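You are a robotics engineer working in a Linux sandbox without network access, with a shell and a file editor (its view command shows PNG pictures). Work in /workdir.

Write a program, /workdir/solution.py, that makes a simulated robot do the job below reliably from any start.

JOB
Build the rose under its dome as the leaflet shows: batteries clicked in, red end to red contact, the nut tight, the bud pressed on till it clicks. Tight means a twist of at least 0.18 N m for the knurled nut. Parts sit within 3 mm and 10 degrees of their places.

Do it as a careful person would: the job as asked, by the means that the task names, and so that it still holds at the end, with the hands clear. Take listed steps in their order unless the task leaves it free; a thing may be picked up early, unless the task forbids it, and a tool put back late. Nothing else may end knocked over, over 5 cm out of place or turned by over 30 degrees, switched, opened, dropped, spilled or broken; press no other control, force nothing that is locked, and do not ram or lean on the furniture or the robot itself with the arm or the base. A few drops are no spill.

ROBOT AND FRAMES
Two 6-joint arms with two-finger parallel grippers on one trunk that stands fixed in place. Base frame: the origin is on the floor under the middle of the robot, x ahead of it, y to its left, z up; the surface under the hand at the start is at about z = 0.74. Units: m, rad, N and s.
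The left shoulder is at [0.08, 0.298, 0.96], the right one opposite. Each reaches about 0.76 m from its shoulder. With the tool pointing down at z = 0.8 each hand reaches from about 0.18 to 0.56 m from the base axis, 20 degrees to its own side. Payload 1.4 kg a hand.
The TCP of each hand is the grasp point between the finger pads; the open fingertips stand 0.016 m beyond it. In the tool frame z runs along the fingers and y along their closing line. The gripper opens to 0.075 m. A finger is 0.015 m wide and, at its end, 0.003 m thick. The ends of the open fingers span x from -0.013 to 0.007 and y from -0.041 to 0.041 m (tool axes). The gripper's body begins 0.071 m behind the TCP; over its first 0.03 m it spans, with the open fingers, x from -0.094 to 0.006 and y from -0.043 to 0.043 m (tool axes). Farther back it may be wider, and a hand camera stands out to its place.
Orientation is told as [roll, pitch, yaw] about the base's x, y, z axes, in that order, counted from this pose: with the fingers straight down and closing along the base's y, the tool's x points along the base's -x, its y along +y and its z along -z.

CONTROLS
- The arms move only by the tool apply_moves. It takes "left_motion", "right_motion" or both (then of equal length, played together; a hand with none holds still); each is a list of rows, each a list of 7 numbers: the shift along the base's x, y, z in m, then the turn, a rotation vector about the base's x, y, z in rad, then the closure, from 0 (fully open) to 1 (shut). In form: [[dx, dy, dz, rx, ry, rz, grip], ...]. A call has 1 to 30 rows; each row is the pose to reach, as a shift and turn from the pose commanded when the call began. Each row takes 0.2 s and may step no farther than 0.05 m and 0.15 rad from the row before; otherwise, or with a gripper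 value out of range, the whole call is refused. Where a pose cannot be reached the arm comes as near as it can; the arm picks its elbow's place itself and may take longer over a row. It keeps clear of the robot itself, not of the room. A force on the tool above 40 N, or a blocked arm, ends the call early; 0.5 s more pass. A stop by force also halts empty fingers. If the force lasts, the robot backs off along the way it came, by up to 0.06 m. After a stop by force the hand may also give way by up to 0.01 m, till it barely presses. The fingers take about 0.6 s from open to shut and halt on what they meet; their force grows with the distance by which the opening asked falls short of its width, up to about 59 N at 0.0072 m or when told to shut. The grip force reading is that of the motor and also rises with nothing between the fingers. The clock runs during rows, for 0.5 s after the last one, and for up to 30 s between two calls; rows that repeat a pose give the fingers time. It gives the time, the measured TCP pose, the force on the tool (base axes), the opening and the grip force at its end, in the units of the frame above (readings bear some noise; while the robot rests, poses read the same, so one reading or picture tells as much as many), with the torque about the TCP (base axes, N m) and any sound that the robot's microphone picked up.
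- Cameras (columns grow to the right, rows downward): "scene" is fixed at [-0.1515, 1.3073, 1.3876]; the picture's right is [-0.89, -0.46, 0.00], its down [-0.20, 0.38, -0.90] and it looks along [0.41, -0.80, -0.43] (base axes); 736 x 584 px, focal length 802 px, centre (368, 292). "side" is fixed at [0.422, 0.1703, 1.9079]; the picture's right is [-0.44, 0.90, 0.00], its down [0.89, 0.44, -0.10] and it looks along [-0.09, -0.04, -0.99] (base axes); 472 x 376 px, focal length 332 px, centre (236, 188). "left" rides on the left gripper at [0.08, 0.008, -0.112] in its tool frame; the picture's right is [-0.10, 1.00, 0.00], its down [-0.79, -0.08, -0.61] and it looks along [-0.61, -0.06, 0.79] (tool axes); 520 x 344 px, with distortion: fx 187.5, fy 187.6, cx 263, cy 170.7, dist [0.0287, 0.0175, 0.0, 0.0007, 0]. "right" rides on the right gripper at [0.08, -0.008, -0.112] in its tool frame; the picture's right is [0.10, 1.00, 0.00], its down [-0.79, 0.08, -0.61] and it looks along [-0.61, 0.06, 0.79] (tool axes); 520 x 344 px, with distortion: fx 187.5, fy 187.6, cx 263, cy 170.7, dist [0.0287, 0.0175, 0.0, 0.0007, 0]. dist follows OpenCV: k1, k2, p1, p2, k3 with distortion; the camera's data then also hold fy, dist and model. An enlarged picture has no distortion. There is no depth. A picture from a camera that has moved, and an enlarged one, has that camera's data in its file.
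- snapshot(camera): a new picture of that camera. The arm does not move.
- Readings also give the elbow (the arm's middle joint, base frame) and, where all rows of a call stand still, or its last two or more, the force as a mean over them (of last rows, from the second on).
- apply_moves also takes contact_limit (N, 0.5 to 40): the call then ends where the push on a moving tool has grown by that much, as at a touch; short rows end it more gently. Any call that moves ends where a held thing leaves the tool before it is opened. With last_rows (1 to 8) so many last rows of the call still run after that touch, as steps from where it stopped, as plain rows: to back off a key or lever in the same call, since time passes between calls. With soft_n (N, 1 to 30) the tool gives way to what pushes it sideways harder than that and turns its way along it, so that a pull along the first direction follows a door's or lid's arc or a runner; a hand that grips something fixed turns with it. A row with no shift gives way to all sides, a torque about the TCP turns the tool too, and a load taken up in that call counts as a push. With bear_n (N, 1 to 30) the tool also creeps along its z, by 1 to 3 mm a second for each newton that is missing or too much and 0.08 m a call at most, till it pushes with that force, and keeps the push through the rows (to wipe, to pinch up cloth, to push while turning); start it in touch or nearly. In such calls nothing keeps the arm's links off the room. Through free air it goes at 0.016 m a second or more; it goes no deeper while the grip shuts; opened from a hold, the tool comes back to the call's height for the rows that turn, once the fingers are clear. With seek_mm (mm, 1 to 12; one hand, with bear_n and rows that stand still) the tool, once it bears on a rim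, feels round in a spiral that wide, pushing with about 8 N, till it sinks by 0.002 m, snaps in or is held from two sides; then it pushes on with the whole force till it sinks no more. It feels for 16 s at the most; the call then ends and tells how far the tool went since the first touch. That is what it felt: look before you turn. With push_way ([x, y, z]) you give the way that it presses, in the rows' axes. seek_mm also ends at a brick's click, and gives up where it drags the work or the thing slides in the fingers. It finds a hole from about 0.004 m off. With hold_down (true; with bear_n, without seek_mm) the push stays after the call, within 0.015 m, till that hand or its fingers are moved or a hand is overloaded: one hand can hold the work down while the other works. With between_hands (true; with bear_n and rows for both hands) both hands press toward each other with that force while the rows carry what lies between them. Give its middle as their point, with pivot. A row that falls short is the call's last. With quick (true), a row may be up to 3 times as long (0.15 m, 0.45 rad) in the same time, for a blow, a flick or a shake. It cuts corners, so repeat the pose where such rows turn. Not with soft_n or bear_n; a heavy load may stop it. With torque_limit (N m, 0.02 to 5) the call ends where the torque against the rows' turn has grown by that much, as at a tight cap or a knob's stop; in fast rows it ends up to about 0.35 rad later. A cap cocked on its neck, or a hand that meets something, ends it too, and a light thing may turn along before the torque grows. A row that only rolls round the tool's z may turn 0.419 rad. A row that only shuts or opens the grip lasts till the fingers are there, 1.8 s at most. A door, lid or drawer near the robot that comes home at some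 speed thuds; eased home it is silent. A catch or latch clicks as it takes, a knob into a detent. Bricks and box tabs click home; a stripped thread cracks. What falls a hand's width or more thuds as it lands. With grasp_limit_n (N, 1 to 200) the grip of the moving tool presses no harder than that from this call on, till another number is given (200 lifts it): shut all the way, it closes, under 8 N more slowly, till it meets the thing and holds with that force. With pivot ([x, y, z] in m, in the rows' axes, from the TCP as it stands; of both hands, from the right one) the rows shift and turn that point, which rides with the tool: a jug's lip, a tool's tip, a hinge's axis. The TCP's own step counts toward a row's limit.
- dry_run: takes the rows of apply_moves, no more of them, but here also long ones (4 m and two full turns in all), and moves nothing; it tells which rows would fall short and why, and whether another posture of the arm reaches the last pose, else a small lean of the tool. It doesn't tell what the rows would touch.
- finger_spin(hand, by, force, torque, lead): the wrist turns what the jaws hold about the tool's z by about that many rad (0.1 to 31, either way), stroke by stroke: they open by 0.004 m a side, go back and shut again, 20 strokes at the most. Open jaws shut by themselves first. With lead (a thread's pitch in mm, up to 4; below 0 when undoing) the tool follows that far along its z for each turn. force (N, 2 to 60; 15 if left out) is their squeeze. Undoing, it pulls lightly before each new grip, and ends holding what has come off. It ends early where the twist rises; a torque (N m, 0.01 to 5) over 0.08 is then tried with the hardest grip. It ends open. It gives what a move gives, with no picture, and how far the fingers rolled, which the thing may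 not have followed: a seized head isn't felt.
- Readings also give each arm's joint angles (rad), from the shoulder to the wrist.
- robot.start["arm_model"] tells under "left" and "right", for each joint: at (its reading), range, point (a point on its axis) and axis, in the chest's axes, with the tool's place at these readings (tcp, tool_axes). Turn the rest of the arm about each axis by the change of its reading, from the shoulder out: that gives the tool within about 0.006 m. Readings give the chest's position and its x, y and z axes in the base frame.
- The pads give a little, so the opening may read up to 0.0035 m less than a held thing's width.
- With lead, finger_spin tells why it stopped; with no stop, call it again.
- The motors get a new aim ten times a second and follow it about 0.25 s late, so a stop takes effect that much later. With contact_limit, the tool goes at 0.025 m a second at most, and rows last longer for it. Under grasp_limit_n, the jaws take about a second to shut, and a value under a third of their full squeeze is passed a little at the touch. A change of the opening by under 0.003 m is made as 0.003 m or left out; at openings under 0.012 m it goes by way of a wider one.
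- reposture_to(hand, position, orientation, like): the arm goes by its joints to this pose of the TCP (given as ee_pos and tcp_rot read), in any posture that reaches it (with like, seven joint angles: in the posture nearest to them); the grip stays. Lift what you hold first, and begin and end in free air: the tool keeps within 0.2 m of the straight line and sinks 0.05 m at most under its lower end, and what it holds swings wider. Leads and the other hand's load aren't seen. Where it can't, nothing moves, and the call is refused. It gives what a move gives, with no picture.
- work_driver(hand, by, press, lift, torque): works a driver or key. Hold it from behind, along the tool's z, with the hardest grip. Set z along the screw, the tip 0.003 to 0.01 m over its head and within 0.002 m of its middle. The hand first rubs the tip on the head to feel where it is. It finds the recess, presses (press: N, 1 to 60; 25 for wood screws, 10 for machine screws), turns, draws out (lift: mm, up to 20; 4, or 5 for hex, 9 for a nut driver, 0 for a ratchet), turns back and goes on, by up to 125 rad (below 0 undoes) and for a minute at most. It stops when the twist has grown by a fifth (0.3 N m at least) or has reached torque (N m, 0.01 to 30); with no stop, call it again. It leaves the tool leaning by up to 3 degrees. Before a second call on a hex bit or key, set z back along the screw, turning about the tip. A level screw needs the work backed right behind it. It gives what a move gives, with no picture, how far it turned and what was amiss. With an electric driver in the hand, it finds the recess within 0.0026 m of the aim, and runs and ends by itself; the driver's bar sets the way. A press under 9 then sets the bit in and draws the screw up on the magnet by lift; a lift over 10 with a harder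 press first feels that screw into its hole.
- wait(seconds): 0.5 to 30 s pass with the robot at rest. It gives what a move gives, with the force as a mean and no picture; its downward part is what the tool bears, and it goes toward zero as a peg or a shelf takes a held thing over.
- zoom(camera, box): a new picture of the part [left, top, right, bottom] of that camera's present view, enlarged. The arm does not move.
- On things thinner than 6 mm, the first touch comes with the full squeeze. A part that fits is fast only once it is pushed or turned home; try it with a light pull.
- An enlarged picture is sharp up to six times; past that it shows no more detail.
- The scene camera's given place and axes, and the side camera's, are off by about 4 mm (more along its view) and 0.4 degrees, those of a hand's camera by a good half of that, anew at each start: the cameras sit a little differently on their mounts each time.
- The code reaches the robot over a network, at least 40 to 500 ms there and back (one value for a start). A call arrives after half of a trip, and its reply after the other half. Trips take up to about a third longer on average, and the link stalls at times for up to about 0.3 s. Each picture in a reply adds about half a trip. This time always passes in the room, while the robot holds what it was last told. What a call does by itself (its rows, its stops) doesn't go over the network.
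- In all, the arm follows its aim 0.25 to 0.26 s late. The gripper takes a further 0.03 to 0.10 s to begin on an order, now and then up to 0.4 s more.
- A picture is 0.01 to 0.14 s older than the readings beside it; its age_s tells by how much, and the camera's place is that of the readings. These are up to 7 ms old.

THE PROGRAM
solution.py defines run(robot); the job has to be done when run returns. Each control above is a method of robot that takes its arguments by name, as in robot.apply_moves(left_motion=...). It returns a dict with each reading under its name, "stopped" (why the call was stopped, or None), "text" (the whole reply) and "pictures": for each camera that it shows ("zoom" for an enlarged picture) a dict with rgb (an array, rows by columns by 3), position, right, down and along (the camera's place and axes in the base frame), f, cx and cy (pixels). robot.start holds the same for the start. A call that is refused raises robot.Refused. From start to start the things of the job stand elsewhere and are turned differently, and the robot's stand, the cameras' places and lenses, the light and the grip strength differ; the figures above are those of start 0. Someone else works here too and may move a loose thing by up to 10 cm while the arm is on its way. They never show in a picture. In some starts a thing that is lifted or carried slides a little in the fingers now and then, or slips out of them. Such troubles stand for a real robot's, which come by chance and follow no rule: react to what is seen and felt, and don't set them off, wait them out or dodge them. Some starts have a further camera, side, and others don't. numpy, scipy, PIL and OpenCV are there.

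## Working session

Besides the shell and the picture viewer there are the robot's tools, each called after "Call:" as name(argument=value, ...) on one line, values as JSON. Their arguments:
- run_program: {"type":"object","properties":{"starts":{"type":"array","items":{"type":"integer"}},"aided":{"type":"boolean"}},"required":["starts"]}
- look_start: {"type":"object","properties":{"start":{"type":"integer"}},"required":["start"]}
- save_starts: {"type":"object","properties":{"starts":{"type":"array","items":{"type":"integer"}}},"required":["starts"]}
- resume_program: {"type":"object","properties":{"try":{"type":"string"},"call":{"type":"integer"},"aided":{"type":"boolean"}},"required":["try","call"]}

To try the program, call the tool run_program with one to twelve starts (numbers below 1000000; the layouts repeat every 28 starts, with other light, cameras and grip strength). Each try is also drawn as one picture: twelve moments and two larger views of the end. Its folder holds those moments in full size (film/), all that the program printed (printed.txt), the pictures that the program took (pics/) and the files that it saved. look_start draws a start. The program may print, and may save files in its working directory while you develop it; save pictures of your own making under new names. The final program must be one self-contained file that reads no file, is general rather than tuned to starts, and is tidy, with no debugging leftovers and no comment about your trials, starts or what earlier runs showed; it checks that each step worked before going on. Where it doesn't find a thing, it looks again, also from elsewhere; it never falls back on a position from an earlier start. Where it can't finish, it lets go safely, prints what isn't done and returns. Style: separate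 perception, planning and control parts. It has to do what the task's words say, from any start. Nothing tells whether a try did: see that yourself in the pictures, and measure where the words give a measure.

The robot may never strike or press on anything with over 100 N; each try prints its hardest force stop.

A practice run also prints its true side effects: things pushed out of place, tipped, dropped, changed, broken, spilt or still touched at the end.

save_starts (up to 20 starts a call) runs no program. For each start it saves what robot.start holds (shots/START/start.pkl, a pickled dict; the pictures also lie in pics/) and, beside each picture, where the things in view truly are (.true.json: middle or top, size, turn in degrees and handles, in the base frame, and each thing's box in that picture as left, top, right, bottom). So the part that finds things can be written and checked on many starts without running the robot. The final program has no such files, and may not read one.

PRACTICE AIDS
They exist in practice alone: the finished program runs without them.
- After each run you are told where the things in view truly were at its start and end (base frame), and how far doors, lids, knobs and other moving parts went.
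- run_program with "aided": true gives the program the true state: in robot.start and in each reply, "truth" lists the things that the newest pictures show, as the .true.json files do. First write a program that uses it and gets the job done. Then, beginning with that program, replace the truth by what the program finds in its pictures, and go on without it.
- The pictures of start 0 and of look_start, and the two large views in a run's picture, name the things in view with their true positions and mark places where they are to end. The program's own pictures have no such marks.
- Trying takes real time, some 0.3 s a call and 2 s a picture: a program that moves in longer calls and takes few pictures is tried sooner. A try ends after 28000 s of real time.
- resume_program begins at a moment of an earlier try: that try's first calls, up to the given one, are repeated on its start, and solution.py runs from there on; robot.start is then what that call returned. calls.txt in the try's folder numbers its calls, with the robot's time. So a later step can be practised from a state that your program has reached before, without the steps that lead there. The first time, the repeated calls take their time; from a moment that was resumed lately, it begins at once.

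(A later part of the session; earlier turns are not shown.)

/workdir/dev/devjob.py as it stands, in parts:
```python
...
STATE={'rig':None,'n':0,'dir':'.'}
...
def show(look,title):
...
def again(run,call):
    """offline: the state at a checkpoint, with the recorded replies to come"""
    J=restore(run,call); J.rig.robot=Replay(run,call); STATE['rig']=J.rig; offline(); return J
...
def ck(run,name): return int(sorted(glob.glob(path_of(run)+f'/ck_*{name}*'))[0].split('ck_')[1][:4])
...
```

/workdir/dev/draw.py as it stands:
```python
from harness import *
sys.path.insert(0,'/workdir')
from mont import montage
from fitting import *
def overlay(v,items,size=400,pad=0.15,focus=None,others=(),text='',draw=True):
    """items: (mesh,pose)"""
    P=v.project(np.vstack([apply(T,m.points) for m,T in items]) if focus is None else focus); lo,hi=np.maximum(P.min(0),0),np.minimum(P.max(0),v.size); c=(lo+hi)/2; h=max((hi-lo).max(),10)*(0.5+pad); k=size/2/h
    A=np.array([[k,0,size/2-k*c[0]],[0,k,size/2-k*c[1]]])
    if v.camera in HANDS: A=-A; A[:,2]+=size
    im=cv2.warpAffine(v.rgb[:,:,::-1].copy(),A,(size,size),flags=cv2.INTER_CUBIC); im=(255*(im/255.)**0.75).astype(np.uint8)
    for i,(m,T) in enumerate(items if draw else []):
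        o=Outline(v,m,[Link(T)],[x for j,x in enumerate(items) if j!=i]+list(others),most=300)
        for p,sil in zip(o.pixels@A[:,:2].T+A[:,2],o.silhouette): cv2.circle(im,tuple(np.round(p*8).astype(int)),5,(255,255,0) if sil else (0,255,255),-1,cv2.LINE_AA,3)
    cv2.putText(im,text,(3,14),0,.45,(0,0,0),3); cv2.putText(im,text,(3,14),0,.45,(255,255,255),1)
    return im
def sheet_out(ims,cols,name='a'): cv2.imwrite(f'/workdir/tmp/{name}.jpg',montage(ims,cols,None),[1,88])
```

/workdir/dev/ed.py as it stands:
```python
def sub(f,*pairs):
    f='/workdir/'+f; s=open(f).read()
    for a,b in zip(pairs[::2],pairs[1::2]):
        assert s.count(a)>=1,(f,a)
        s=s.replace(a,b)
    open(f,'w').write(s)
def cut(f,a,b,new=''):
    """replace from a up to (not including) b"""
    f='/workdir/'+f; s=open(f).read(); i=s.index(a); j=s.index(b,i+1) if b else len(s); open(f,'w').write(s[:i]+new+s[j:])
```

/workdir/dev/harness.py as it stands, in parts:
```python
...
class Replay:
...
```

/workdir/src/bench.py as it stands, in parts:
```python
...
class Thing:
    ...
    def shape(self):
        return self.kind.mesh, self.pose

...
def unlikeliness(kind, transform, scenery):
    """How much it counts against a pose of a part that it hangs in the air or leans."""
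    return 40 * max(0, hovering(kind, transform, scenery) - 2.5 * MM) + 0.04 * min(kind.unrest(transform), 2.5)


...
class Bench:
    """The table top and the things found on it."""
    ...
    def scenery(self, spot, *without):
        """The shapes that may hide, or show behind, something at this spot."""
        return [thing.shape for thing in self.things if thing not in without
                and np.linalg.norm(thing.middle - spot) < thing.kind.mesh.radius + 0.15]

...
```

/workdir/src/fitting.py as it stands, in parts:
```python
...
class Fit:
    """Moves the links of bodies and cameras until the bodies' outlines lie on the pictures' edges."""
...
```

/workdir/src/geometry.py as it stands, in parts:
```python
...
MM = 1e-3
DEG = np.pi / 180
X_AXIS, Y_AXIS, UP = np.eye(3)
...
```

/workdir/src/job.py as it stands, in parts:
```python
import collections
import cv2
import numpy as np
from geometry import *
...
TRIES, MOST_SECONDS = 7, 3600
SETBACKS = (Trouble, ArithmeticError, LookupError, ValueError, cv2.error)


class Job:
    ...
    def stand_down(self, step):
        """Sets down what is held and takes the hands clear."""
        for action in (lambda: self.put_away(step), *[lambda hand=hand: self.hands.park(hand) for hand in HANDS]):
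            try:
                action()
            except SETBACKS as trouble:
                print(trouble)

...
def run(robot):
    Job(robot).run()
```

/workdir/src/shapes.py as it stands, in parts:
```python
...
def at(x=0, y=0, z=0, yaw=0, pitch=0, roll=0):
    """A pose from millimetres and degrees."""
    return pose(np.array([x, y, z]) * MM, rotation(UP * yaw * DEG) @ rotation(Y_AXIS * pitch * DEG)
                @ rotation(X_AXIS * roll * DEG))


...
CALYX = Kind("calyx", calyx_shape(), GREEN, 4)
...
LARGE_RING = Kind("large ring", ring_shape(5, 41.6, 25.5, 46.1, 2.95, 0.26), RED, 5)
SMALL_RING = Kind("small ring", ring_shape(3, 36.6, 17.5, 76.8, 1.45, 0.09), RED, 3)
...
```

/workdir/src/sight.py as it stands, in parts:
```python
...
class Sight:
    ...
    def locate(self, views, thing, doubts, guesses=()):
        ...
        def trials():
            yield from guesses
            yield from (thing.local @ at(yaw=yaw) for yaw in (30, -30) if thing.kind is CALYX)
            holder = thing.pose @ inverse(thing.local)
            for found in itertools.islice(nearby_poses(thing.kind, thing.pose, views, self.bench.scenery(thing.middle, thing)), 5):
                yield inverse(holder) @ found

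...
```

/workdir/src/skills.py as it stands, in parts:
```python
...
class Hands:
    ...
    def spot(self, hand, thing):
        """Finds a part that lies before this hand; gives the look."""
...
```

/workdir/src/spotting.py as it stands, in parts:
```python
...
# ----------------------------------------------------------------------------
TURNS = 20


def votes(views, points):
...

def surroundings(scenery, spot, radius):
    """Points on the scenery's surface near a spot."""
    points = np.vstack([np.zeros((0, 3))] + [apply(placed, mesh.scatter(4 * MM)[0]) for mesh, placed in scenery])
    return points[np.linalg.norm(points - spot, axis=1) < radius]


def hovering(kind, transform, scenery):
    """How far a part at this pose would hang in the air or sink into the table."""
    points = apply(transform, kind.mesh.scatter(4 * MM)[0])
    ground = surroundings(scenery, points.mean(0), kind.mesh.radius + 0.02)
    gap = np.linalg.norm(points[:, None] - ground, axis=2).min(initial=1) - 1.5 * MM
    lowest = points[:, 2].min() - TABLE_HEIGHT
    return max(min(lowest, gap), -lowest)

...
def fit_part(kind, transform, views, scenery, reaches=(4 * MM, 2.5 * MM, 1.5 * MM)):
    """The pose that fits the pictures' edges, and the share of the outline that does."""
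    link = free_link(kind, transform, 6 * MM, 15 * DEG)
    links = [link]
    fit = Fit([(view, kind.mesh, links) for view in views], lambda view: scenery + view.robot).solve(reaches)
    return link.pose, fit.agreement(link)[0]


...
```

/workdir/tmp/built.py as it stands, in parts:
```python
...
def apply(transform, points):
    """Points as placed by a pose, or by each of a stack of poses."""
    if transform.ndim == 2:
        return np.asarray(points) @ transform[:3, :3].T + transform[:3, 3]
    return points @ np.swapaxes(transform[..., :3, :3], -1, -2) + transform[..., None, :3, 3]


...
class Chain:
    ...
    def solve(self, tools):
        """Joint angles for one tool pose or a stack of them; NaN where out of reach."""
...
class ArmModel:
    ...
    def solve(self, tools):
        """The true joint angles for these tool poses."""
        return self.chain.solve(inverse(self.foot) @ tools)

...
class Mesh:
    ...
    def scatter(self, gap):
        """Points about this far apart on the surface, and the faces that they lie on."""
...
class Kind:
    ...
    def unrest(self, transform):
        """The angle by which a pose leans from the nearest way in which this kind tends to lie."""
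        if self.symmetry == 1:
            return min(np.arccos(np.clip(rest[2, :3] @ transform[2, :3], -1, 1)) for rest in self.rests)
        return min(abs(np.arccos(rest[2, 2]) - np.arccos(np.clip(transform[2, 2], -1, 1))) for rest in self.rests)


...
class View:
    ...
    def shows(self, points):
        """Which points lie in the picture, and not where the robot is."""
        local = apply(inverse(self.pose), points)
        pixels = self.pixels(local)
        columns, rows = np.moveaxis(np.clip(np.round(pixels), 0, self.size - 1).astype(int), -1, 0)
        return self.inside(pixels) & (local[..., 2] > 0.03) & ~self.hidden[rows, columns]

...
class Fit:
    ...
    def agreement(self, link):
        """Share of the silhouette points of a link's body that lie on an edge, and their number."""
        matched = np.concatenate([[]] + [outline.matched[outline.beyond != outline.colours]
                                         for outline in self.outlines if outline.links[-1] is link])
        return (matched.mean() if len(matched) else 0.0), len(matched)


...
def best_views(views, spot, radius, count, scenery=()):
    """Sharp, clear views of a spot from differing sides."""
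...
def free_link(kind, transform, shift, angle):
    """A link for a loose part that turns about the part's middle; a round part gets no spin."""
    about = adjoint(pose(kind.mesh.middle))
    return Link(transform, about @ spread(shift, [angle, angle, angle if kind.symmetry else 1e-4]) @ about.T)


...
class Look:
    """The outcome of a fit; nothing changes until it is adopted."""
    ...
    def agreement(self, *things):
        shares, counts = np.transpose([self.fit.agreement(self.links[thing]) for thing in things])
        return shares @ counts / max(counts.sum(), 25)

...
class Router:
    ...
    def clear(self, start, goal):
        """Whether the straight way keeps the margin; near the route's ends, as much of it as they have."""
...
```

View /workdir/tmp/a.jpg

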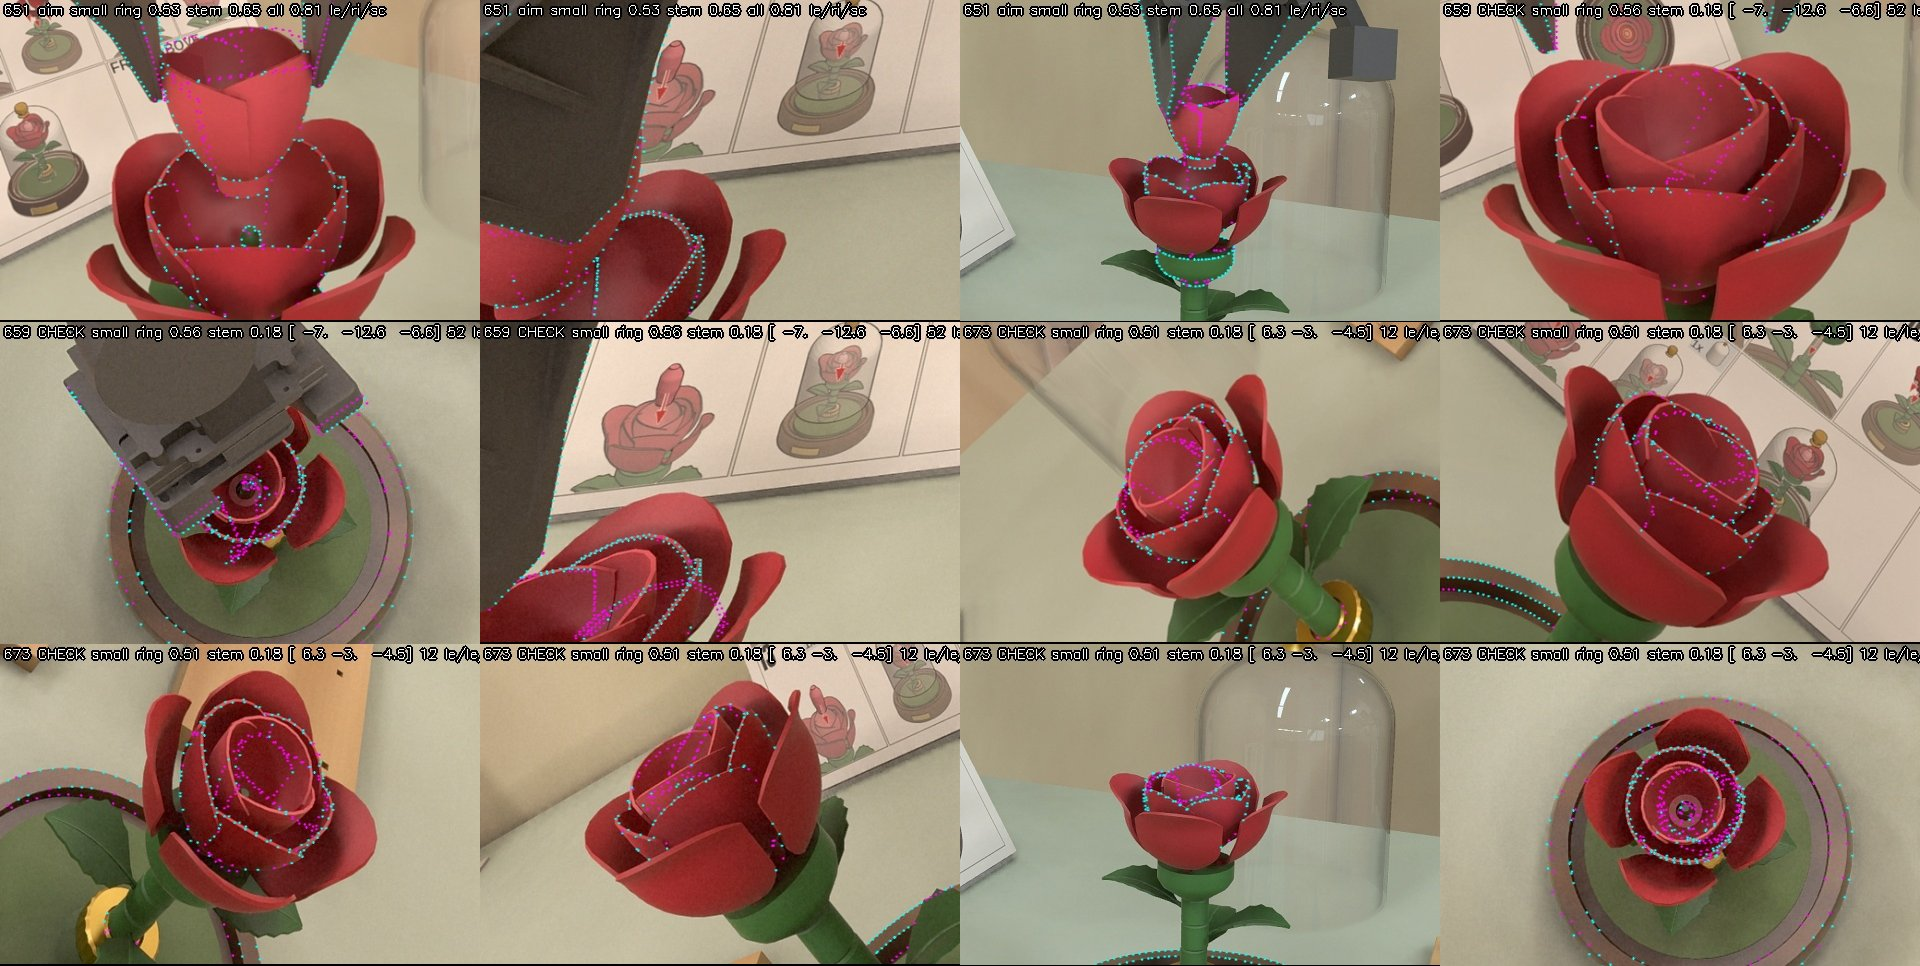

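```bash
cd /workdir && grep -n "small ring" runs/040_start67/notes.txt | head -12 | cut -c1-170; grep -n "RING\|^class Kind" -A0 src/shapes.py | cut -c1-200; sed -n '/^class Kind/,/^def /p' src/shapes.py; for k in "small ring" "large ring"; do echo $k; for w in "before pick" hold aim CHECK; do echo -n "$w: "; cat runs/03[3-6]_*/notes.txt runs/040_*/notes.txt | grep "$w $k" | sed "s/.*$w $k \([0-9.]*\) .*/\1/" | sort -n | tr '\n' ' '; echo; done; done
```

```text
285:[638] PLAN small ring left 0.6 36.3 w 36.0 None
286:[641] before pick small ring 0.66 d[-0.0 -0.0 -1.8 11deg] le/si
289:[646] hold small ring 0.64 d[3.3 -0.2 0.2 11deg] le/sc
291:[651] aim small ring 0.53 d[0.3 0.3 -0.7 3deg] stem 0.65 d[0.0 -0.2 -0.2 0deg] all 0.81 le/ri/sc
296:[659] CHECK small ring 0.56 d[-2.4 1.2 -0.5 17deg] stem 0.18 d[0.2 0.5 -0.2 1deg] [ -7. -12.6 -6.6] 52 le/si/ri
298:[673] CHECK small ring 0.51 d[-1.6 -0.8 -0.3 4deg] stem 0.18 d[-0.1 0.2 0.1 1deg] [ 6.3 -3. -4.5] 12 le/le/ri/ri/sc/si
299:[673] audit small ring 0.44 40
315:[689] [0.5622 0.0106] [('small ring', 0.21), ('small ring', 0.17), ('small ring', 0.16), ('small ring', 0.16), ('small ring', 0.16)]
316:[689] [ 0.5582 -0.0094] [('small ring', 0.23), ('small ring', 0.16), ('small ring', 0.15), ('small ring', 0.13), ('small ring', 0.11)]
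317:[689] [0.5822 0.0106] [('small ring', 0.18), ('small ring', 0.16), ('small ring', 0.15), ('small ring', 0.15), ('small ring', 0.14)]
318:[689] [ 0.5382 -0.0174] [('small ring', 0.06), ('small ring', 0.05), ('small ring', 0.03), ('small ring', 0.03), ('small ring', 0.02)]
319:[689] [ 0.5782 -0.0094] [('small ring', 0.13), ('small ring', 0.12), ('small ring', 0.11), ('small ring', 0.11), ('small ring', 0.1)]
129:class Kind:
--
156:LARGE_RING = Kind("large ring", ring_shape(5, 41.6, 25.5, 46.1, 2.95, 0.26), RED, 5)
157:SMALL_RING = Kind("small ring", ring_shape(3, 36.6, 17.5, 76.8, 1.45, 0.09), RED, 3)
class Kind:
    """A sort of thing: its shape, its main colour, its symmetry about z (0 for round) and how it tends to lie."""

    def __init__(self, name, mesh, colour, symmetry=1, rests=((0, 0),), count=1):
        self.name, self.mesh, self.colour, self.symmetry, self.count = name, mesh, colour, symmetry, count
        self.rests = [at(pitch=pitch) @ at(yaw=spin) for pitch, spin in rests]
        for rest in self.rests:
            rest[2, 3] = -apply(rest, mesh.points)[:, 2].min()
        self.footprint = max(np.linalg.norm(((mesh.points - mesh.middle) @ rest[:2, :3].T), axis=1).max() for rest in self.rests)
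        count = symmetry if 0 < symmetry < 5 and symmetry != 3 else 24
        self.turns = np.array([at(yaw=360 * k / count) for k in range(count)])

    def unrest(self, transform):
        """The angle by which a pose leans from the nearest way in which this kind tends to lie."""
        if self.symmetry == 1:
            return min(np.arccos(np.clip(rest[2, :3] @ transform[2, :3], -1, 1)) for rest in self.rests)
        return min(abs(np.arccos(rest[2, 2]) - np.arccos(np.clip(transform[2, 2], -1, 1))) for rest in self.rests)


BASE = Kind("base", base_shape(), BROWN)
BATTERY = Kind("battery", battery_shape(), RED, 0, [(90, 0)], 2)
COVER = Kind("cover", Mesh(lathe([(8.6, 0), (56, 0), (56, 4), (17, 4), (15, 14), (8.6, 14)], OLIVE, 40, True)), OLIVE, 0)
NUT = Kind("nut", Mesh(lathe([(8.4, 0), (15.5, 0), (15.5, 8.4), (14.5, 9.4), (8.4, 9.4)], BRASS, 32, True)), BRASS, 0)
STEM = Kind("stem", stem_shape(), GREEN, 4, [(90, 0)])
LEAF = Kind("leaf", leaf_shape(), GREEN, 1, [(21, 0), (23.5, 28), (23.5, -28)], 3)
CALYX = Kind("calyx", calyx_shape(), GREEN, 4)
PETAL = Kind("petal", petal_shape(), RED, 1, [(65.5, 9), (65.5, -9)], 4)
LARGE_RING = Kind("large ring", ring_shape(5, 41.6, 25.5, 46.1, 2.95, 0.26), RED, 5)
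SMALL_RING = Kind("small ring", ring_shape(3, 36.6, 17.5, 76.8, 1.45, 0.09), RED, 3)
BUD = Kind("bud", Mesh(lathe([(0, 7), (2.6, 7), (2.6, 0.8), (3.4, 0), (6.2, 0), (6.9, 6), (8.5, 14), (8.5, 25.7),
                              (4, 34), (0, 34)], PINK, 20)), PINK, 0, [(90, 0), (0, 0)])
DOME = Kind("dome", dome_shape(), BRASS, 0)
FAR_BOARD = Kind("far board", far_board_shape(), WOOD)
NEAR_BOARD = Kind("near board", near_board_shape(), WOOD)
CRADLE = Kind("cradle", cradle_shape(), WOOD, 2)
TRAY = Kind("tray", tray_shape(), RED, 2)
LEAFLET = Kind("leaflet", leaflet_shape(), WHITE)
small ring
before pick: 0.06 0.51 0.64 0.66 0.68 0.69 0.70 0.70 0.71 0.72 0.73 0.73 0.74 0.74 0.74 0.75 0.75 0.75 0.76 0.77 0.77 0.78 0.78 0.79 0.79 0.80 0.80 0.80 0.83 
hold: 0.64 0.68 0.70 0.74 0.74 0.75 0.75 0.75 0.76 0.76 0.76 0.76 0.77 0.77 0.77 0.77 0.77 0.78 0.78 0.79 0.80 0.81 0.81 0.81 0.82 0.83 
aim: 0.53 0.76 0.76 0.77 0.78 0.78 0.79 0.79 0.80 0.80 0.80 0.80 0.81 0.81 0.81 0.81 0.81 0.82 0.82 0.82 0.82 0.82 0.82 0.83 0.83 0.83 0.83 0.83 0.83 0.84 
CHECK: 0.51 0.52 0.55 0.55 0.56 0.58 0.62 0.69 0.73 0.82 0.83 0.83 0.85 0.85 0.85 0.85 0.85 0.86 0.87 0.88 0.88 0.88 0.89 0.90 0.90 0.90 0.90 
large ring
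before pick: 0.40 0.57 0.68 0.70 0.71 0.73 0.78 0.79 0.80 0.80 0.80 0.80 0.81 0.81 0.81 0.82 0.82 0.83 0.83 0.84 0.84 0.84 0.84 0.85 0.85 0.85 0.86 
hold: 0.70 0.71 0.74 0.75 0.75 0.76 0.76 0.77 0.77 0.77 0.79 0.79 0.80 0.80 0.80 0.81 0.82 0.82 0.83 0.84 0.84 0.84 0.84 0.84 0.84 0.87 
aim: 0.75 0.75 0.76 0.77 0.79 0.79 0.80 0.81 0.82 0.82 0.82 0.83 0.83 0.83 0.83 0.83 0.83 0.83 0.83 0.84 0.84 0.84 0.84 0.84 0.84 0.84 0.84 0.85 0.86 
CHECK: 0.70 0.73 0.75 0.79 0.79 0.79 0.81 0.81 0.81 0.81 0.82 0.82 0.82 0.83 0.83 0.83 0.83 0.83 0.83 0.84 0.84 0.85 0.85 0.88 
```

```bash
cd /workdir/dev && cat > t3.py <<'E'
from devjob import *
import bench as B
run=sys.argv[1]; J=again(run,ck(run,sys.argv[2])); 
plain=B.Bench.identify; keep=[]
def identify(s,spot,kinds,views):
    t=plain(s,spot,kinds,views)
    if t:
        sc=s.scenery(spot); vs=best_views(views,spot+15*MM*UP,.04,6,sc); keep.append((t,sc,vs))
        L=free_link(t.kind,t.pose,MM,DEG); fit=Fit([(v,t.kind.mesh,[L]) for v in vs],lambda v:sc+v.robot).solve([1.5*MM]); show(Look(fit,{t:L},{}),'ghost')
        print('ghost',t.kind.name,t.agreement,t.middle,fit.agreement(L))
        P=apply(t.pose,t.kind.mesh.scatter(2*MM)[0])
        for o in s.things:
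            if np.linalg.norm(o.middle-t.middle)<.15:
                d=cKDTree(apply(o.pose,o.kind.mesh.scatter(2*MM)[0])).query(P)[0]; print('  ',o.kind.name,[(d<x*MM).mean().round(2) for x in (2,3,4,6)])
        raise End()
    return t
B.Bench.identify=identify
try: J.run()
except End as e: print('end',e)
E
export OMP_NUM_THREADS=1; timeout 280 python3 t3.py 040_start75 rightpetal | tail -8; python3 - <<'E'
import glob,cv2,numpy as np
f=sorted(glob.glob('/workdir/tmp/off/looks/*'))[-6:]; I=[cv2.resize(cv2.imread(x),(480,320)) for x in f]; cv2.imwrite('/workdir/tmp/b1.jpg',np.hstack(I[:4]))
E
timeout 280 python3 t3.py 040_start67 largering | tail -8;  python3 - <<'E'
import glob,cv2,numpy as np
f=sorted(glob.glob('/workdir/tmp/off/looks/*'))[-6:]; I=[cv2.resize(cv2.imread(x),(480,320)) for x in f]; cv2.imwrite('/workdir/tmp/a.jpg',np.vstack([cv2.imread('/workdir/tmp/b1.jpg'),np.hstack(I[:4])]))
E
```

```text
front petal: stopped in row 8 (left hand): the held thing left the tool; the commanded pose is now the measured one
front petal: the petal is not where it was
ghost petal 0.7145340775243072 [0.4854 0.1283 0.772 ] (np.float64(0.7665988272803937), 50)
   far board [np.float64(0.01), np.float64(0.03), np.float64(0.07), np.float64(0.15)]
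   large ring [np.float64(0.5), np.float64(0.67), np.float64(0.82), np.float64(0.95)]
   small ring [np.float64(0.0), np.float64(0.0), np.float64(0.0), np.float64(0.0)]
end 
ghost small ring 0.5124928204019242 [ 0.5223 -0.4263  0.7602] (0.0, 0)
   dome [np.float64(0.02), np.float64(0.07), np.float64(0.12), np.float64(0.23)]
end 
```

View /workdir/tmp/a.jpg

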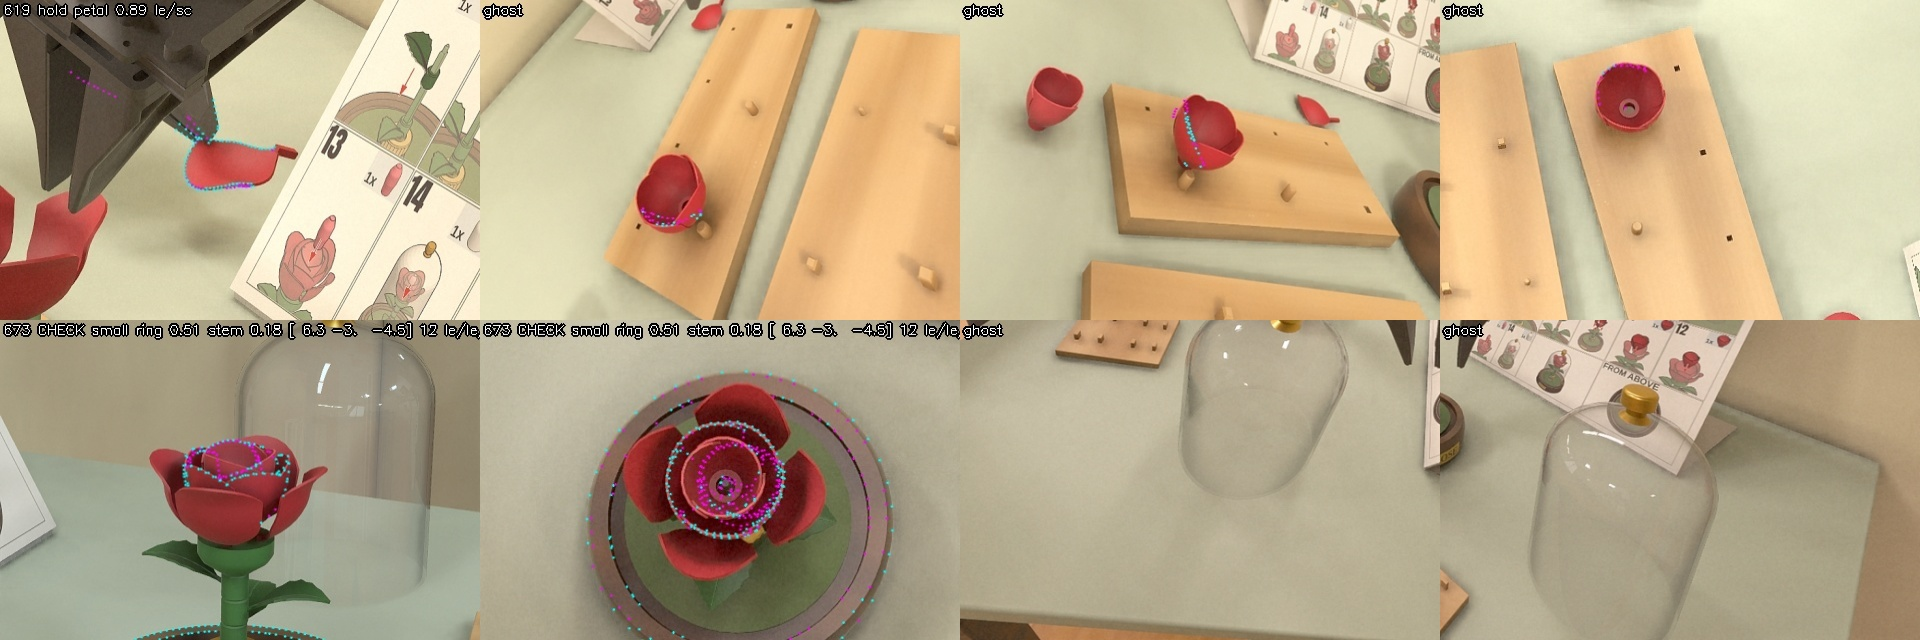

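```bash
cd /workdir && sed -n '/def agreement/,$p' src/fitting.py; cat dev/resurvey.py | cut -c1-220; cat src/survey.py | sed -n 12,69p
```

```text
    def agreement(self, link):
        """Share of the silhouette points of a link's body that lie on an edge, and their number."""
        matched = np.concatenate([[]] + [outline.matched[outline.beyond != outline.colours]
                                         for outline in self.outlines if outline.links[-1] is link])
        return (matched.mean() if len(matched) else 0.0), len(matched)
"""dev: the survey with fresh code, against what was found before"""
from devjob import *
run=sys.argv[1]; f=f'/workdir/tmp/lay/J{run}.pkl'
old=pickle.load(open(f,'rb'))[0] if os.path.exists(f) else pickle.load(open(glob.glob(path_of(run)+'/ck_*_start.pkl')[0],'rb'))
t=time.time(); R=Replay(run); J=Job(R); J.rig.robot=None; pickle.dump((J,R.start['pictures']),open(f,'wb'))
out=[]
for x in J.bench.things:
    d=min([np.linalg.norm(x.middle-o.middle) for o in old.bench.of(x.kind)],default=1)
    if d>.003 or x.agreement<.5: out.append(f'{x.kind.name} {d*1e3:.0f}mm {x.agreement:.2f}')
print(run,'%.0fs'%(time.time()-t),[x.pose[:2,3].round(3) for x in J.bench.of(LEAFLET)],'lacks',[k.name for k in {s.kind for s in STEPS} if J.bench.lacks(k)],out)
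    [-0.18, -0.01, 1.93, 1.37, 0.99, 0.40], [-0.39, 0.69, 0.65, 1.40, 1.09, 1.48], [0.93, -0.93, 2.29, 1.19, 2.24, 1.56],
    [0.66, -0.30, 2.07, 0.85, 1.58, 0.56], [-0.46, -0.10, 1.88, 1.20, 1.01, -1.23], [-1.34, -0.21, 2.05, 0.71, 0.76, -1.86],
    [-1.09, 0.17, 1.64, 1.04, 0.91, -1.77], [-0.40, 0.80, 0.66, 1.37, 1.18, -1.84], [0.07, 0.44, 1.45, 0.91, 2.19, -1.94],
    [0.50, 0.10, 0.95, 1.39, 1.32, -1.02], [0.09, 0.44, 1.25, 1.29, 0.99, -1.61], [0.13, 0.15, 1.79, 0.50, 1.07, -0.57]])
BENCH = np.stack(np.meshgrid(np.arange(0.18, 0.81, 0.03), np.arange(-0.66, 0.76, 0.03), [TABLE_HEIGHT + 0.01]), -1).reshape(-1, 3)


def survey(rig, cameras):
    """Gives the pictures for the calibration, all pictures of the bench, and those of each hand's own fingers."""
    whole, enlarged, fingers = [], [], {}
    for arm in rig.arms.values():
        arm.closure = 0.8
    for index, posture in enumerate(SURVEY_POSTURES):
        rig.follow({hand: [posture] for hand in HANDS})
        for hand in HANDS:
            rig.regain(hand)
            whole.append(cameras.take(hand))
            enlarged += cameras.beyond_fingers(hand)
            if index == 0:
                fingers[hand] = [whole[-1], cameras.enlarge(hand, apply(rig.arms[hand].pose, [[0, 0, 0.03], [0, 0, -0.065]]))]
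    rig.follow({hand: [PARKED] for hand in HANDS})
    for camera in cameras.fixed:
        whole += [cameras.take(camera)] + cameras.tiles(camera, BENCH, 2.6)
    return whole, whole + enlarged, fingers


def calibrate(cameras, whole, views, fingers):
    """Finds the arms' errors and the cameras' places; gives how many features each hand's pictures shared."""
    calibration = cameras.calibration
    cameras.balance([view for view in views if view.camera not in HANDS or view not in whole])
    for view in whole + sum(fingers.values(), []):
        view.palette = cameras.palettes[view.camera]
    for hand in HANDS:
        calibration.seat_camera(hand, fingers[hand])
    calibration.place(whole)
    for view in whole:
        calibration.add(view)
    return calibration.solve()


def first_look(rig, cameras):
    """Calibrates the robot and finds what is on the bench."""
    whole, views, fingers = survey(rig, cameras)
    calibration, bench = cameras.calibration, Bench()
    calibrate(cameras, whole, views, fingers)
    calibration.pin(views)
    chart = Chart(views, BENCH_LOW, BENCH_HIGH)
    bench.find_table(chart)
    calibration.level(bench.find_flat_things(chart))
    calibration.pin(views)
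    chart = Chart(views, BENCH_LOW, BENCH_HIGH)
    bench.find_leaflet(calibration.points, views)
    bench.find_tall_things(chart)
    bench.find_small_parts(chart)
    for thing in bench.of(BASE) + bench.of(CALYX):
        thing.pose = spun_to_marks(thing.kind, thing.pose, best_views(views, thing.middle, thing.kind.mesh.radius, 8))
    calibration.views = calibration.features = calibration.links = []
    return bench
```

```bash
cd /workdir && python3 - <<'E'
import sys; sys.path.insert(0,'dev')
from ed import *
sub('src/spotting.py','''def surroundings(scenery, spot, radius):
    """Points on the scenery's surface near a spot."""
    points = np.vstack([np.zeros((0, 3))] + [apply(placed, mesh.scatter(4 * MM)[0]) for mesh, placed in scenery])
    return points[np.linalg.norm(points - spot, axis=1) < radius]
''','''def surroundings(scenery, spot, radius):
    """Points on the scenery's surface near a spot."""
    points = np.vstack([np.zeros((0, 3))] + [apply(placed, mesh.scatter(4 * MM)[0]) for mesh, placed in scenery])
    return points[np.linalg.norm(points - spot, axis=1) < radius]


def overlap(kind, transform, scenery):
    """The share of a part's surface that would coincide with scenery of its own colour."""
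    points = apply(transform, kind.mesh.scatter(4 * MM)[0])
    alike = surroundings([shape for shape in scenery if np.mean(shape[0].colours == kind.colour) > 0.5],
                         points.mean(0), kind.mesh.radius + 0.01)
    return np.mean(np.linalg.norm(points[:, None] - alike, axis=2).min(1, initial=1) < 3.5 * MM)
''','''    """The pose that fits the pictures' edges, and the share of the outline that does."""''','''    """The pose that fits the pictures' edges, and the share of the outline that does; less if little of it shows."""''',
'''    return link.pose, fit.agreement(link)[0]
''','''    share, count = fit.agreement(link)
    COUNTS.append((kind.name, share, count, overlap(kind, link.pose, scenery)))  # dev
    return link.pose, share * min(1, count / 40)
''','TURNS = 20\n','TURNS = 20\nCOUNTS = []  # dev\n')
sub('src/bench.py','''that it hangs in the air or leans."""
    return 40 * max(0, hovering(kind, transform, scenery) - 2.5 * MM) + 0.04 * min(kind.unrest(transform), 2.5)''',
'''that it hangs in the air, leans or coincides with another part."""
    return (40 * max(0, hovering(kind, transform, scenery) - 2.5 * MM) + 0.04 * min(kind.unrest(transform), 2.5)
            + max(0, overlap(kind, transform, scenery) - 0.25))''')
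sub('src/sight.py','''            yield from (thing.local @ at(yaw=yaw) for yaw in (30, -30) if thing.kind is CALYX)
''','''            if thing.kind in (CALYX, LARGE_RING, SMALL_RING):
                yield from (thing.local @ at(yaw=quarter * 90 / thing.kind.symmetry) for quarter in (2, 1, -1))
''')
E
cd dev; cat > t4.py <<'E'
from devjob import *
import spotting
for run in sys.argv[1:]:
    spotting.COUNTS.clear(); J=Job(Replay(run)); out=[]
    for t in J.bench.things:
        c=[c for c in spotting.COUNTS if c[0]==t.kind.name and -.01<c[1]-t.agreement<.12]
        if c: c=min(c,key=lambda c:abs(c[1]-t.agreement)); out.append('%s %.2f n%d o%.2f'%(t.kind.name[:7],t.agreement,c[2],c[3]))
    print(run,'; '.join(out))
E
export OMP_NUM_THREADS=1; (timeout 500 python3 t4.py 040_start67 040_start75 040_start101 & timeout 500 python3 t4.py 040_start52 040_start54 040_start56; wait)
```

```text
040_start52 large r 0.80 n444 o0.00; small r 0.79 n296 o0.00; petal 0.75 n371 o0.00; petal 0.84 n333 o0.00; petal 0.88 n323 o0.00; petal 0.85 n302 o0.00; battery 0.83 n261 o0.00; battery 0.76 n268 o0.00; calyx 0.77 n357 o0.00; leaf 0.83 n372 o0.00; leaf 0.86 n328 o0.00; leaf 0.86 n328 o0.00; bud 0.81 n136 o0.00; nut 0.73 n238 o0.00
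040_start54 petal 0.88 n379 o0.00; large r 0.88 n357 o0.00; petal 0.87 n250 o0.00; petal 0.88 n250 o0.00; petal 0.87 n250 o0.00; small r 0.88 n237 o0.00; battery 0.83 n369 o0.00; battery 0.78 n265 o0.00; calyx 0.78 n320 o0.00; leaf 0.84 n371 o0.00; leaf 0.83 n371 o0.00; leaf 0.86 n327 o0.00; bud 0.85 n180 o0.00; nut 0.82 n303 o0.00
040_start56 petal 0.86 n383 o0.00; large r 0.84 n429 o0.00; small r 0.87 n252 o0.00; petal 0.87 n340 o0.00; petal 0.85 n251 o0.03; petal 0.86 n383 o0.00; battery 0.78 n235 o0.00; battery 0.82 n257 o0.00; calyx 0.73 n309 o0.00; leaf 0.86 n438 o0.00; leaf 0.79 n397 o0.00; leaf 0.83 n338 o0.00; bud 0.77 n165 o0.00; nut 0.81 n171 o0.00
040_start67 large r 0.80 n471 o0.00; petal 0.88 n265 o0.00; small r 0.76 n265 o0.00; petal 0.87 n271 o0.00; petal 0.87 n271 o0.00; petal 0.90 n267 o0.00; battery 0.82 n264 o0.00; battery 0.82 n226 o0.00; calyx 0.72 n330 o0.00; leaf 0.88 n333 o0.00; leaf 0.88 n333 o0.00; leaf 0.82 n400 o0.00; bud 0.82 n209 o0.00; nut 0.81 n284 o0.00
040_start75 large r 0.87 n327 o0.00; petal 0.89 n262 o0.00; petal 0.88 n274 o0.00; small r 0.80 n240 o0.00; petal 0.87 n288 o0.00; petal 0.87 n288 o0.00; battery 0.80 n320 o0.00; battery 0.82 n233 o0.00; calyx 0.81 n255 o0.00; leaf 0.89 n296 o0.00; leaf 0.73 n252 o0.00; leaf 0.85 n376 o0.00; bud 0.81 n182 o0.00; nut 0.74 n372 o0.00
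040_start101 large r 0.88 n381 o0.00; petal 0.87 n284 o0.00; petal 0.81 n207 o0.02; petal 0.80 n459 o0.00; small r 0.78 n221 o0.03; battery 0.83 n329 o0.00; battery 0.80 n244 o0.00; petal 0.81 n207 o0.02; calyx 0.74 n320 o0.00; leaf 0.84 n351 o0.00; leaf 0.81 n359 o0.00; leaf 0.72 n349 o0.00; bud 0.75 n246 o0.00; nut 0.79 n160 o0.00
```

```bash
cd /workdir && python3 - <<'E'
import sys; sys.path.insert(0,'dev')
from ed import *
sub('src/spotting.py','    COUNTS.append((kind.name, share, count, overlap(kind, link.pose, scenery)))  # dev\n','','COUNTS = []  # dev\n','','count / 40','count / 70')
E
cd dev; cat > t3.py <<'E'
from devjob import *
run=sys.argv[1]; J=again(run,ck(run,sys.argv[2])); STATE['dir']='/workdir/tmp/off'; 
devjob=sys.modules['devjob']; devjob.save=lambda *a:None
try: J.run()
except End as e: print('end',e)
print(''.join(l[:170].rstrip()+'\n' for l in open('/workdir/tmp/off/notes.txt').readlines()[-int(sys.argv[3]):]))
E
export OMP_NUM_THREADS=1; timeout 280 python3 t3.py 040_start75 rightpetal 8; timeout 280 python3 t3.py 040_start67 largering 16
```

```text
front petal: stopped in row 8 (left hand): the held thing left the tool; the commanded pose is now the measured one
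front petal: the petal is not where it was
end call 646: recorded zoom right, asked reposture_to None
[623] regain right [0.0 0.2 0.1 0deg] True
[644] refit large ring 0.78
[644] refit petal -6.29
[644] [0.5025 0.1483] [('petal', 0.08)]
[644] [ 0.5985 -0.0677] [('petal', 0.49), ('petal', 0.47), ('petal', 0.42), ('petal', 0.39), ('petal', 0.38)]
[644] [ 0.6016 -0.0884] [('petal', 0.54), ('petal', 0.5), ('petal', 0.49), ('petal', 0.43), ('petal', 0.41)]
[644] found petal 0.54 [607.2 -96.7 748.5] 171.6
[644] PLAN front petal right 0.6 26.4 w 60.9 makeshift None

end call 645: recorded zoom left, asked apply_moves None
[638] PLAN small ring left 0.6 36.3 w 36.0 None
[641] before pick small ring 0.77 d[-0.6 0.2 -1.3 3deg] le/si
[642] at grasp [ 1.4 -0. 2.2] elbow 1.40
```

```bash
cd /workdir && python3 - <<'E'
import sys; sys.path.insert(0,'dev')
from ed import *
sub('src/job.py','SETBACKS = (Trouble, ArithmeticError, LookupError, ValueError, cv2.error)\n','','import cv2\n','',
'            except SETBACKS as trouble:\n                print(trouble)','            except Exception as trouble:\n                print(trouble)',
'            except SETBACKS as trouble:\n                print(f"{step','            except Exception as trouble:\n                print(f"{step',
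'''    Job(robot).run()''','''    try:
        job = Job(robot)
    except Exception as trouble:
        print(f"Nothing is done, as the bench could not be surveyed: {trouble}")
    else:
        job.run()''')
E
grep -h -B5 -A1 "missed the" runs/03[3-6]_*/notes.txt runs/040_*/notes.txt | grep -v "regain\|=====\|CHECK\|raw" | cut -c1-130
```

```text
[526] found petal 0.73 [569.2 239.3 743.9] 5.6
[526] PLAN back petal left 3.5 11.5 w 4.0 None
[529] before pick petal 0.86 d[-1.6 0.0 -1.7 1deg] le/sc
[530] at grasp [ 0.5 -0.2 1.7] elbow 1.16
[531] shut 0.0 11.2
[533] TROUBLE the fingers missed the petal
[534] PLAN back petal left 4.1 11.3 w 4.0 None
--
[1043] PLAN bud left 2.4 47.2 w 17.0 None
[1046] before pick bud 0.48 d[-2.5 1.2 -0.2 4deg] le/sc
[1047] at grasp [-0.7 2.8 1.6] elbow 0.51
[1049] at grasp [-0.7 0.6 -0.5] elbow 0.47
[1050] shut 0.0 42.8
[1052] TROUBLE the fingers missed the bud
[1053] PLAN bud left 0.3 53.8 w 17.1 makeshift None
--
[1066] PLAN bud left 2.9 48.0 w 17.0 None
[1069] before pick bud 0.48 d[-0.9 1.4 0.5 5deg] le/sc
[1070] at grasp [1.6 1. 4.7] elbow 0.62
[1072] at grasp [-1. -0.7 -1.8] elbow 0.61
[1073] shut 0.0 42.4
[1075] TROUBLE the fingers missed the bud
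[1076] PLAN bud left 4.0 45.8 w 17.0 None
--
[522] PLAN left petal left 3.4 11.0 w 4.0 None
[525] before pick petal 0.86 d[-0.2 0.3 -1.6 1deg] le/sc
[526] at grasp [-0.6 1.5 2.1] elbow 1.64
[528] at grasp [ 0.3 -1.2 0.4] elbow 1.64
[529] shut 0.0 12.4
[531] TROUBLE the fingers missed the petal
[532] PLAN left petal right 3.6 25.3 w 4.0 None
--
[591] PLAN front petal right 2.4 26.7 w 13.0 makeshift None
[595] before pick petal 0.89 d[0.8 0.7 0.4 1deg] ri/sc
[596] at grasp [ 1.7 -1. -0.6] elbow 0.58
[597] shut 0.0 0.4
[599] TROUBLE the fingers missed the petal
[600] PLAN front petal right 2.4 39.8 w 5.9 makeshift None
[603] before pick petal 0.88 d[4.3 4.9 0.7 10deg] ri/si
[605] at grasp [ 1.4 -1. 0.7] elbow 1.30
[606] shut 0.0 0.0
[608] TROUBLE the fingers missed the petal
[609] PLAN front petal right 1.9 40.0 w 2.9 makeshift None
--
[479] PLAN front petal left 4.3 23.0 w 4.0 None
[482] before pick petal 0.87 d[-0.2 0.1 -1.1 0deg] le/sc
[483] at grasp [-0.8 -0.7 0.3] elbow 1.09
[484] shut 0.0 7.5
[486] TROUBLE the fingers missed the petal
[487] moved petal 149.8 78.9
--
[508] before pick petal 0.88 d[1.1 -1.0 -1.9 3deg] le/sc
[509] at grasp [ 1.2 -1.7 3.9] elbow 0.86
[511] at grasp [ 0.6 -0.9 3. ] elbow 0.88
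[513] at grasp [ 0.5 -0.5 1.5] elbow 0.89
[514] shut 0.0 100.0
[516] TROUBLE the fingers missed the petal
[517] PLAN front petal left 4.7 23.1 w 4.0 None
--
[447] PLAN back petal right 3.8 10.8 w 4.0 None
[450] before pick petal 0.87 d[-0.5 -0.1 -0.9 0deg] ri/sc
[451] at grasp [-0.5 -0.9 0.2] elbow 0.88
[452] shut 0.0 22.7
[454] TROUBLE the fingers missed the petal
[455] moved petal 175.7 46.7
--
[624] PLAN front petal left 2.0 48.8 w 3.7 makeshift None
[627] before pick petal 0.83 d[-0.3 0.1 -1.2 1deg] le/sc
[628] at grasp [-3.3 1.2 -4. ] elbow 0.69
[630] at grasp [1. 0.5 2.1] elbow 0.66
[631] shut 0.0 39.1
[633] TROUBLE the fingers missed the petal
[634] PLAN front petal left 2.8 58.0 w 4.1 makeshift None
[637] before pick petal 0.86 d[0.8 -2.3 0.7 8deg] le/si
[637] PLAN front petal left 2.6 50.9 w 4.2 makeshift None
[640] before pick petal 0.84 d[-0.1 -0.7 -0.5 1deg] le/sc
[642] at grasp [-0.1 -0.2 1. ] elbow 0.87
[643] shut 0.0 4.7
[645] TROUBLE the fingers missed the petal
[646] moved petal 81.6 1.4
--
[473] before pick petal 0.81 d[-1.0 0.0 -1.3 2deg] le/sc
[474] at grasp [ 1.6 -0.6 1.5] elbow 0.64
[476] at grasp [ 1. -1.9 1.5] elbow 0.65
[478] at grasp [1.4 0.9 1. ] elbow 0.68
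[479] shut 5.4 20.1
[481] TROUBLE the fingers missed the petal
[482] PLAN back petal left 1.2 41.8 w 2.6 makeshift None
--
[596] before pick petal 0.84 d[0.4 0.0 -1.9 1deg] le/sc
[596] PLAN front petal left 1.9 55.1 w 5.2 makeshift None
[599] before pick petal 0.81 d[0.7 -0.0 -1.7 0deg] le/sc
[601] at grasp [-0.2 1.8 0.1] elbow 0.58
[602] shut 0.0 4.1
[604] TROUBLE the fingers missed the petal
[605] PLAN front petal left 3.1 54.5 w 5.5 makeshift None
--
[576] PLAN front petal left 4.3 28.8 w 4.0 None
[579] before pick petal 0.85 d[-1.1 0.4 0.6 0deg] le/si
[580] at grasp [-2.4 0.8 -0.2] elbow 0.80
[582] at grasp [0.4 0.3 1.1] elbow 0.76
[583] shut 0.0 13.7
[585] TROUBLE the fingers missed the petal
[586] PLAN front petal left 4.3 28.6 w 4.0 None
--
[620] PLAN back petal left 5.0 22.6 w 4.0 None
[623] before pick petal 0.83 d[3.3 -1.1 -0.8 13deg] le/sc
[624] at grasp [-1.5 0.1 -0. ] elbow 0.68
[625] shut 0.0 27.3
[627] TROUBLE the fingers missed the petal
[628] PLAN back petal left 0.9 37.6 w 44.3 makeshift None
[632] before pick petal 0.87 d[-0.7 0.8 -0.1 8deg] le/ri
[632] PLAN back petal left 1.4 37.1 w 5.4 makeshift None
[635] before pick petal 0.84 d[2.6 -1.4 -0.5 1deg] le/sc
[637] at grasp [-0.5 -1.5 1. ] elbow 0.90
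[638] shut 0.0 37.0
[640] TROUBLE the fingers missed the petal
[641] PLAN back petal left 0.2 33.4 w 0.0 makeshift [18.5 7.7 0. ]
--
[405] PLAN left petal right 3.9 9.1 w 4.0 None
[408] before pick petal 0.85 d[-0.1 0.4 -1.0 2deg] ri/sc
[409] at grasp [-0.6 -1.5 0. ] elbow 1.20
[410] shut 0.0 0.0
[412] TROUBLE the fingers missed the petal
[413] PLAN left petal left 4.0 11.1 w 4.0 None
--
[496] PLAN back petal left 3.4 22.1 w 4.0 None
[500] before pick petal 0.90 d[-1.4 -2.1 -0.6 1deg] le/sc
[501] at grasp [ 1.6 -2.6 3.9] elbow 0.65
[503] at grasp [ 0.4 -0.3 2.5] elbow 0.70
[504] shut 0.0 0.8
[506] TROUBLE the fingers missed the petal
[507] PLAN back petal left 4.1 25.8 w 4.0 None
--
[578] before pick petal 0.86 d[-2.5 0.7 -2.6 1deg] ri/le
[578] PLAN front petal right 2.5 50.2 w 5.4 makeshift None
[581] before pick petal 0.87 d[-2.8 0.9 0.4 1deg] ri/le
[582] at grasp [-0.7 0.5 -0. ] elbow 0.63
[583] shut 0.0 19.0
[585] TROUBLE the fingers missed the petal
[586] PLAN front petal right 2.3 41.3 w 5.5 makeshift None
--
[424] PLAN back petal left 3.4 8.0 w 4.0 None
[428] before pick petal 0.84 d[0.7 -1.6 -0.5 0deg] le/sc
[429] at grasp [1.6 1. 0.7] elbow 1.86
[430] shut 0.0 100.0
[432] TROUBLE the fingers missed the petal
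[433] moved petal 216.2 91.6
--
[451] found petal 0.70 [290.4 96. 744.4] 5.5
[451] PLAN back petal left 3.4 8.2 w 4.0 None
[454] before pick petal 0.85 d[-0.1 -0.2 -0.3 0deg] le/sc
[455] at grasp [1. 1. 0.3] elbow 1.94
[456] shut 0.0 0.0
[458] TROUBLE the fingers missed the petal
[459] PLAN back petal left 3.5 8.1 w 4.0 None
--
[500] found petal 0.77 [334.1 -73.2 744.8] 6.4
[500] PLAN back petal right 3.1 9.9 w 4.0 None
[503] before pick petal 0.88 d[-0.4 -0.5 -0.8 1deg] ri/sc
[504] at grasp [ 0.3 -0.1 0.8] elbow 1.87
[505] shut 0.0 15.9
[507] TROUBLE the fingers missed the petal
[508] PLAN back petal left 3.3 22.0 w 4.0 None
```

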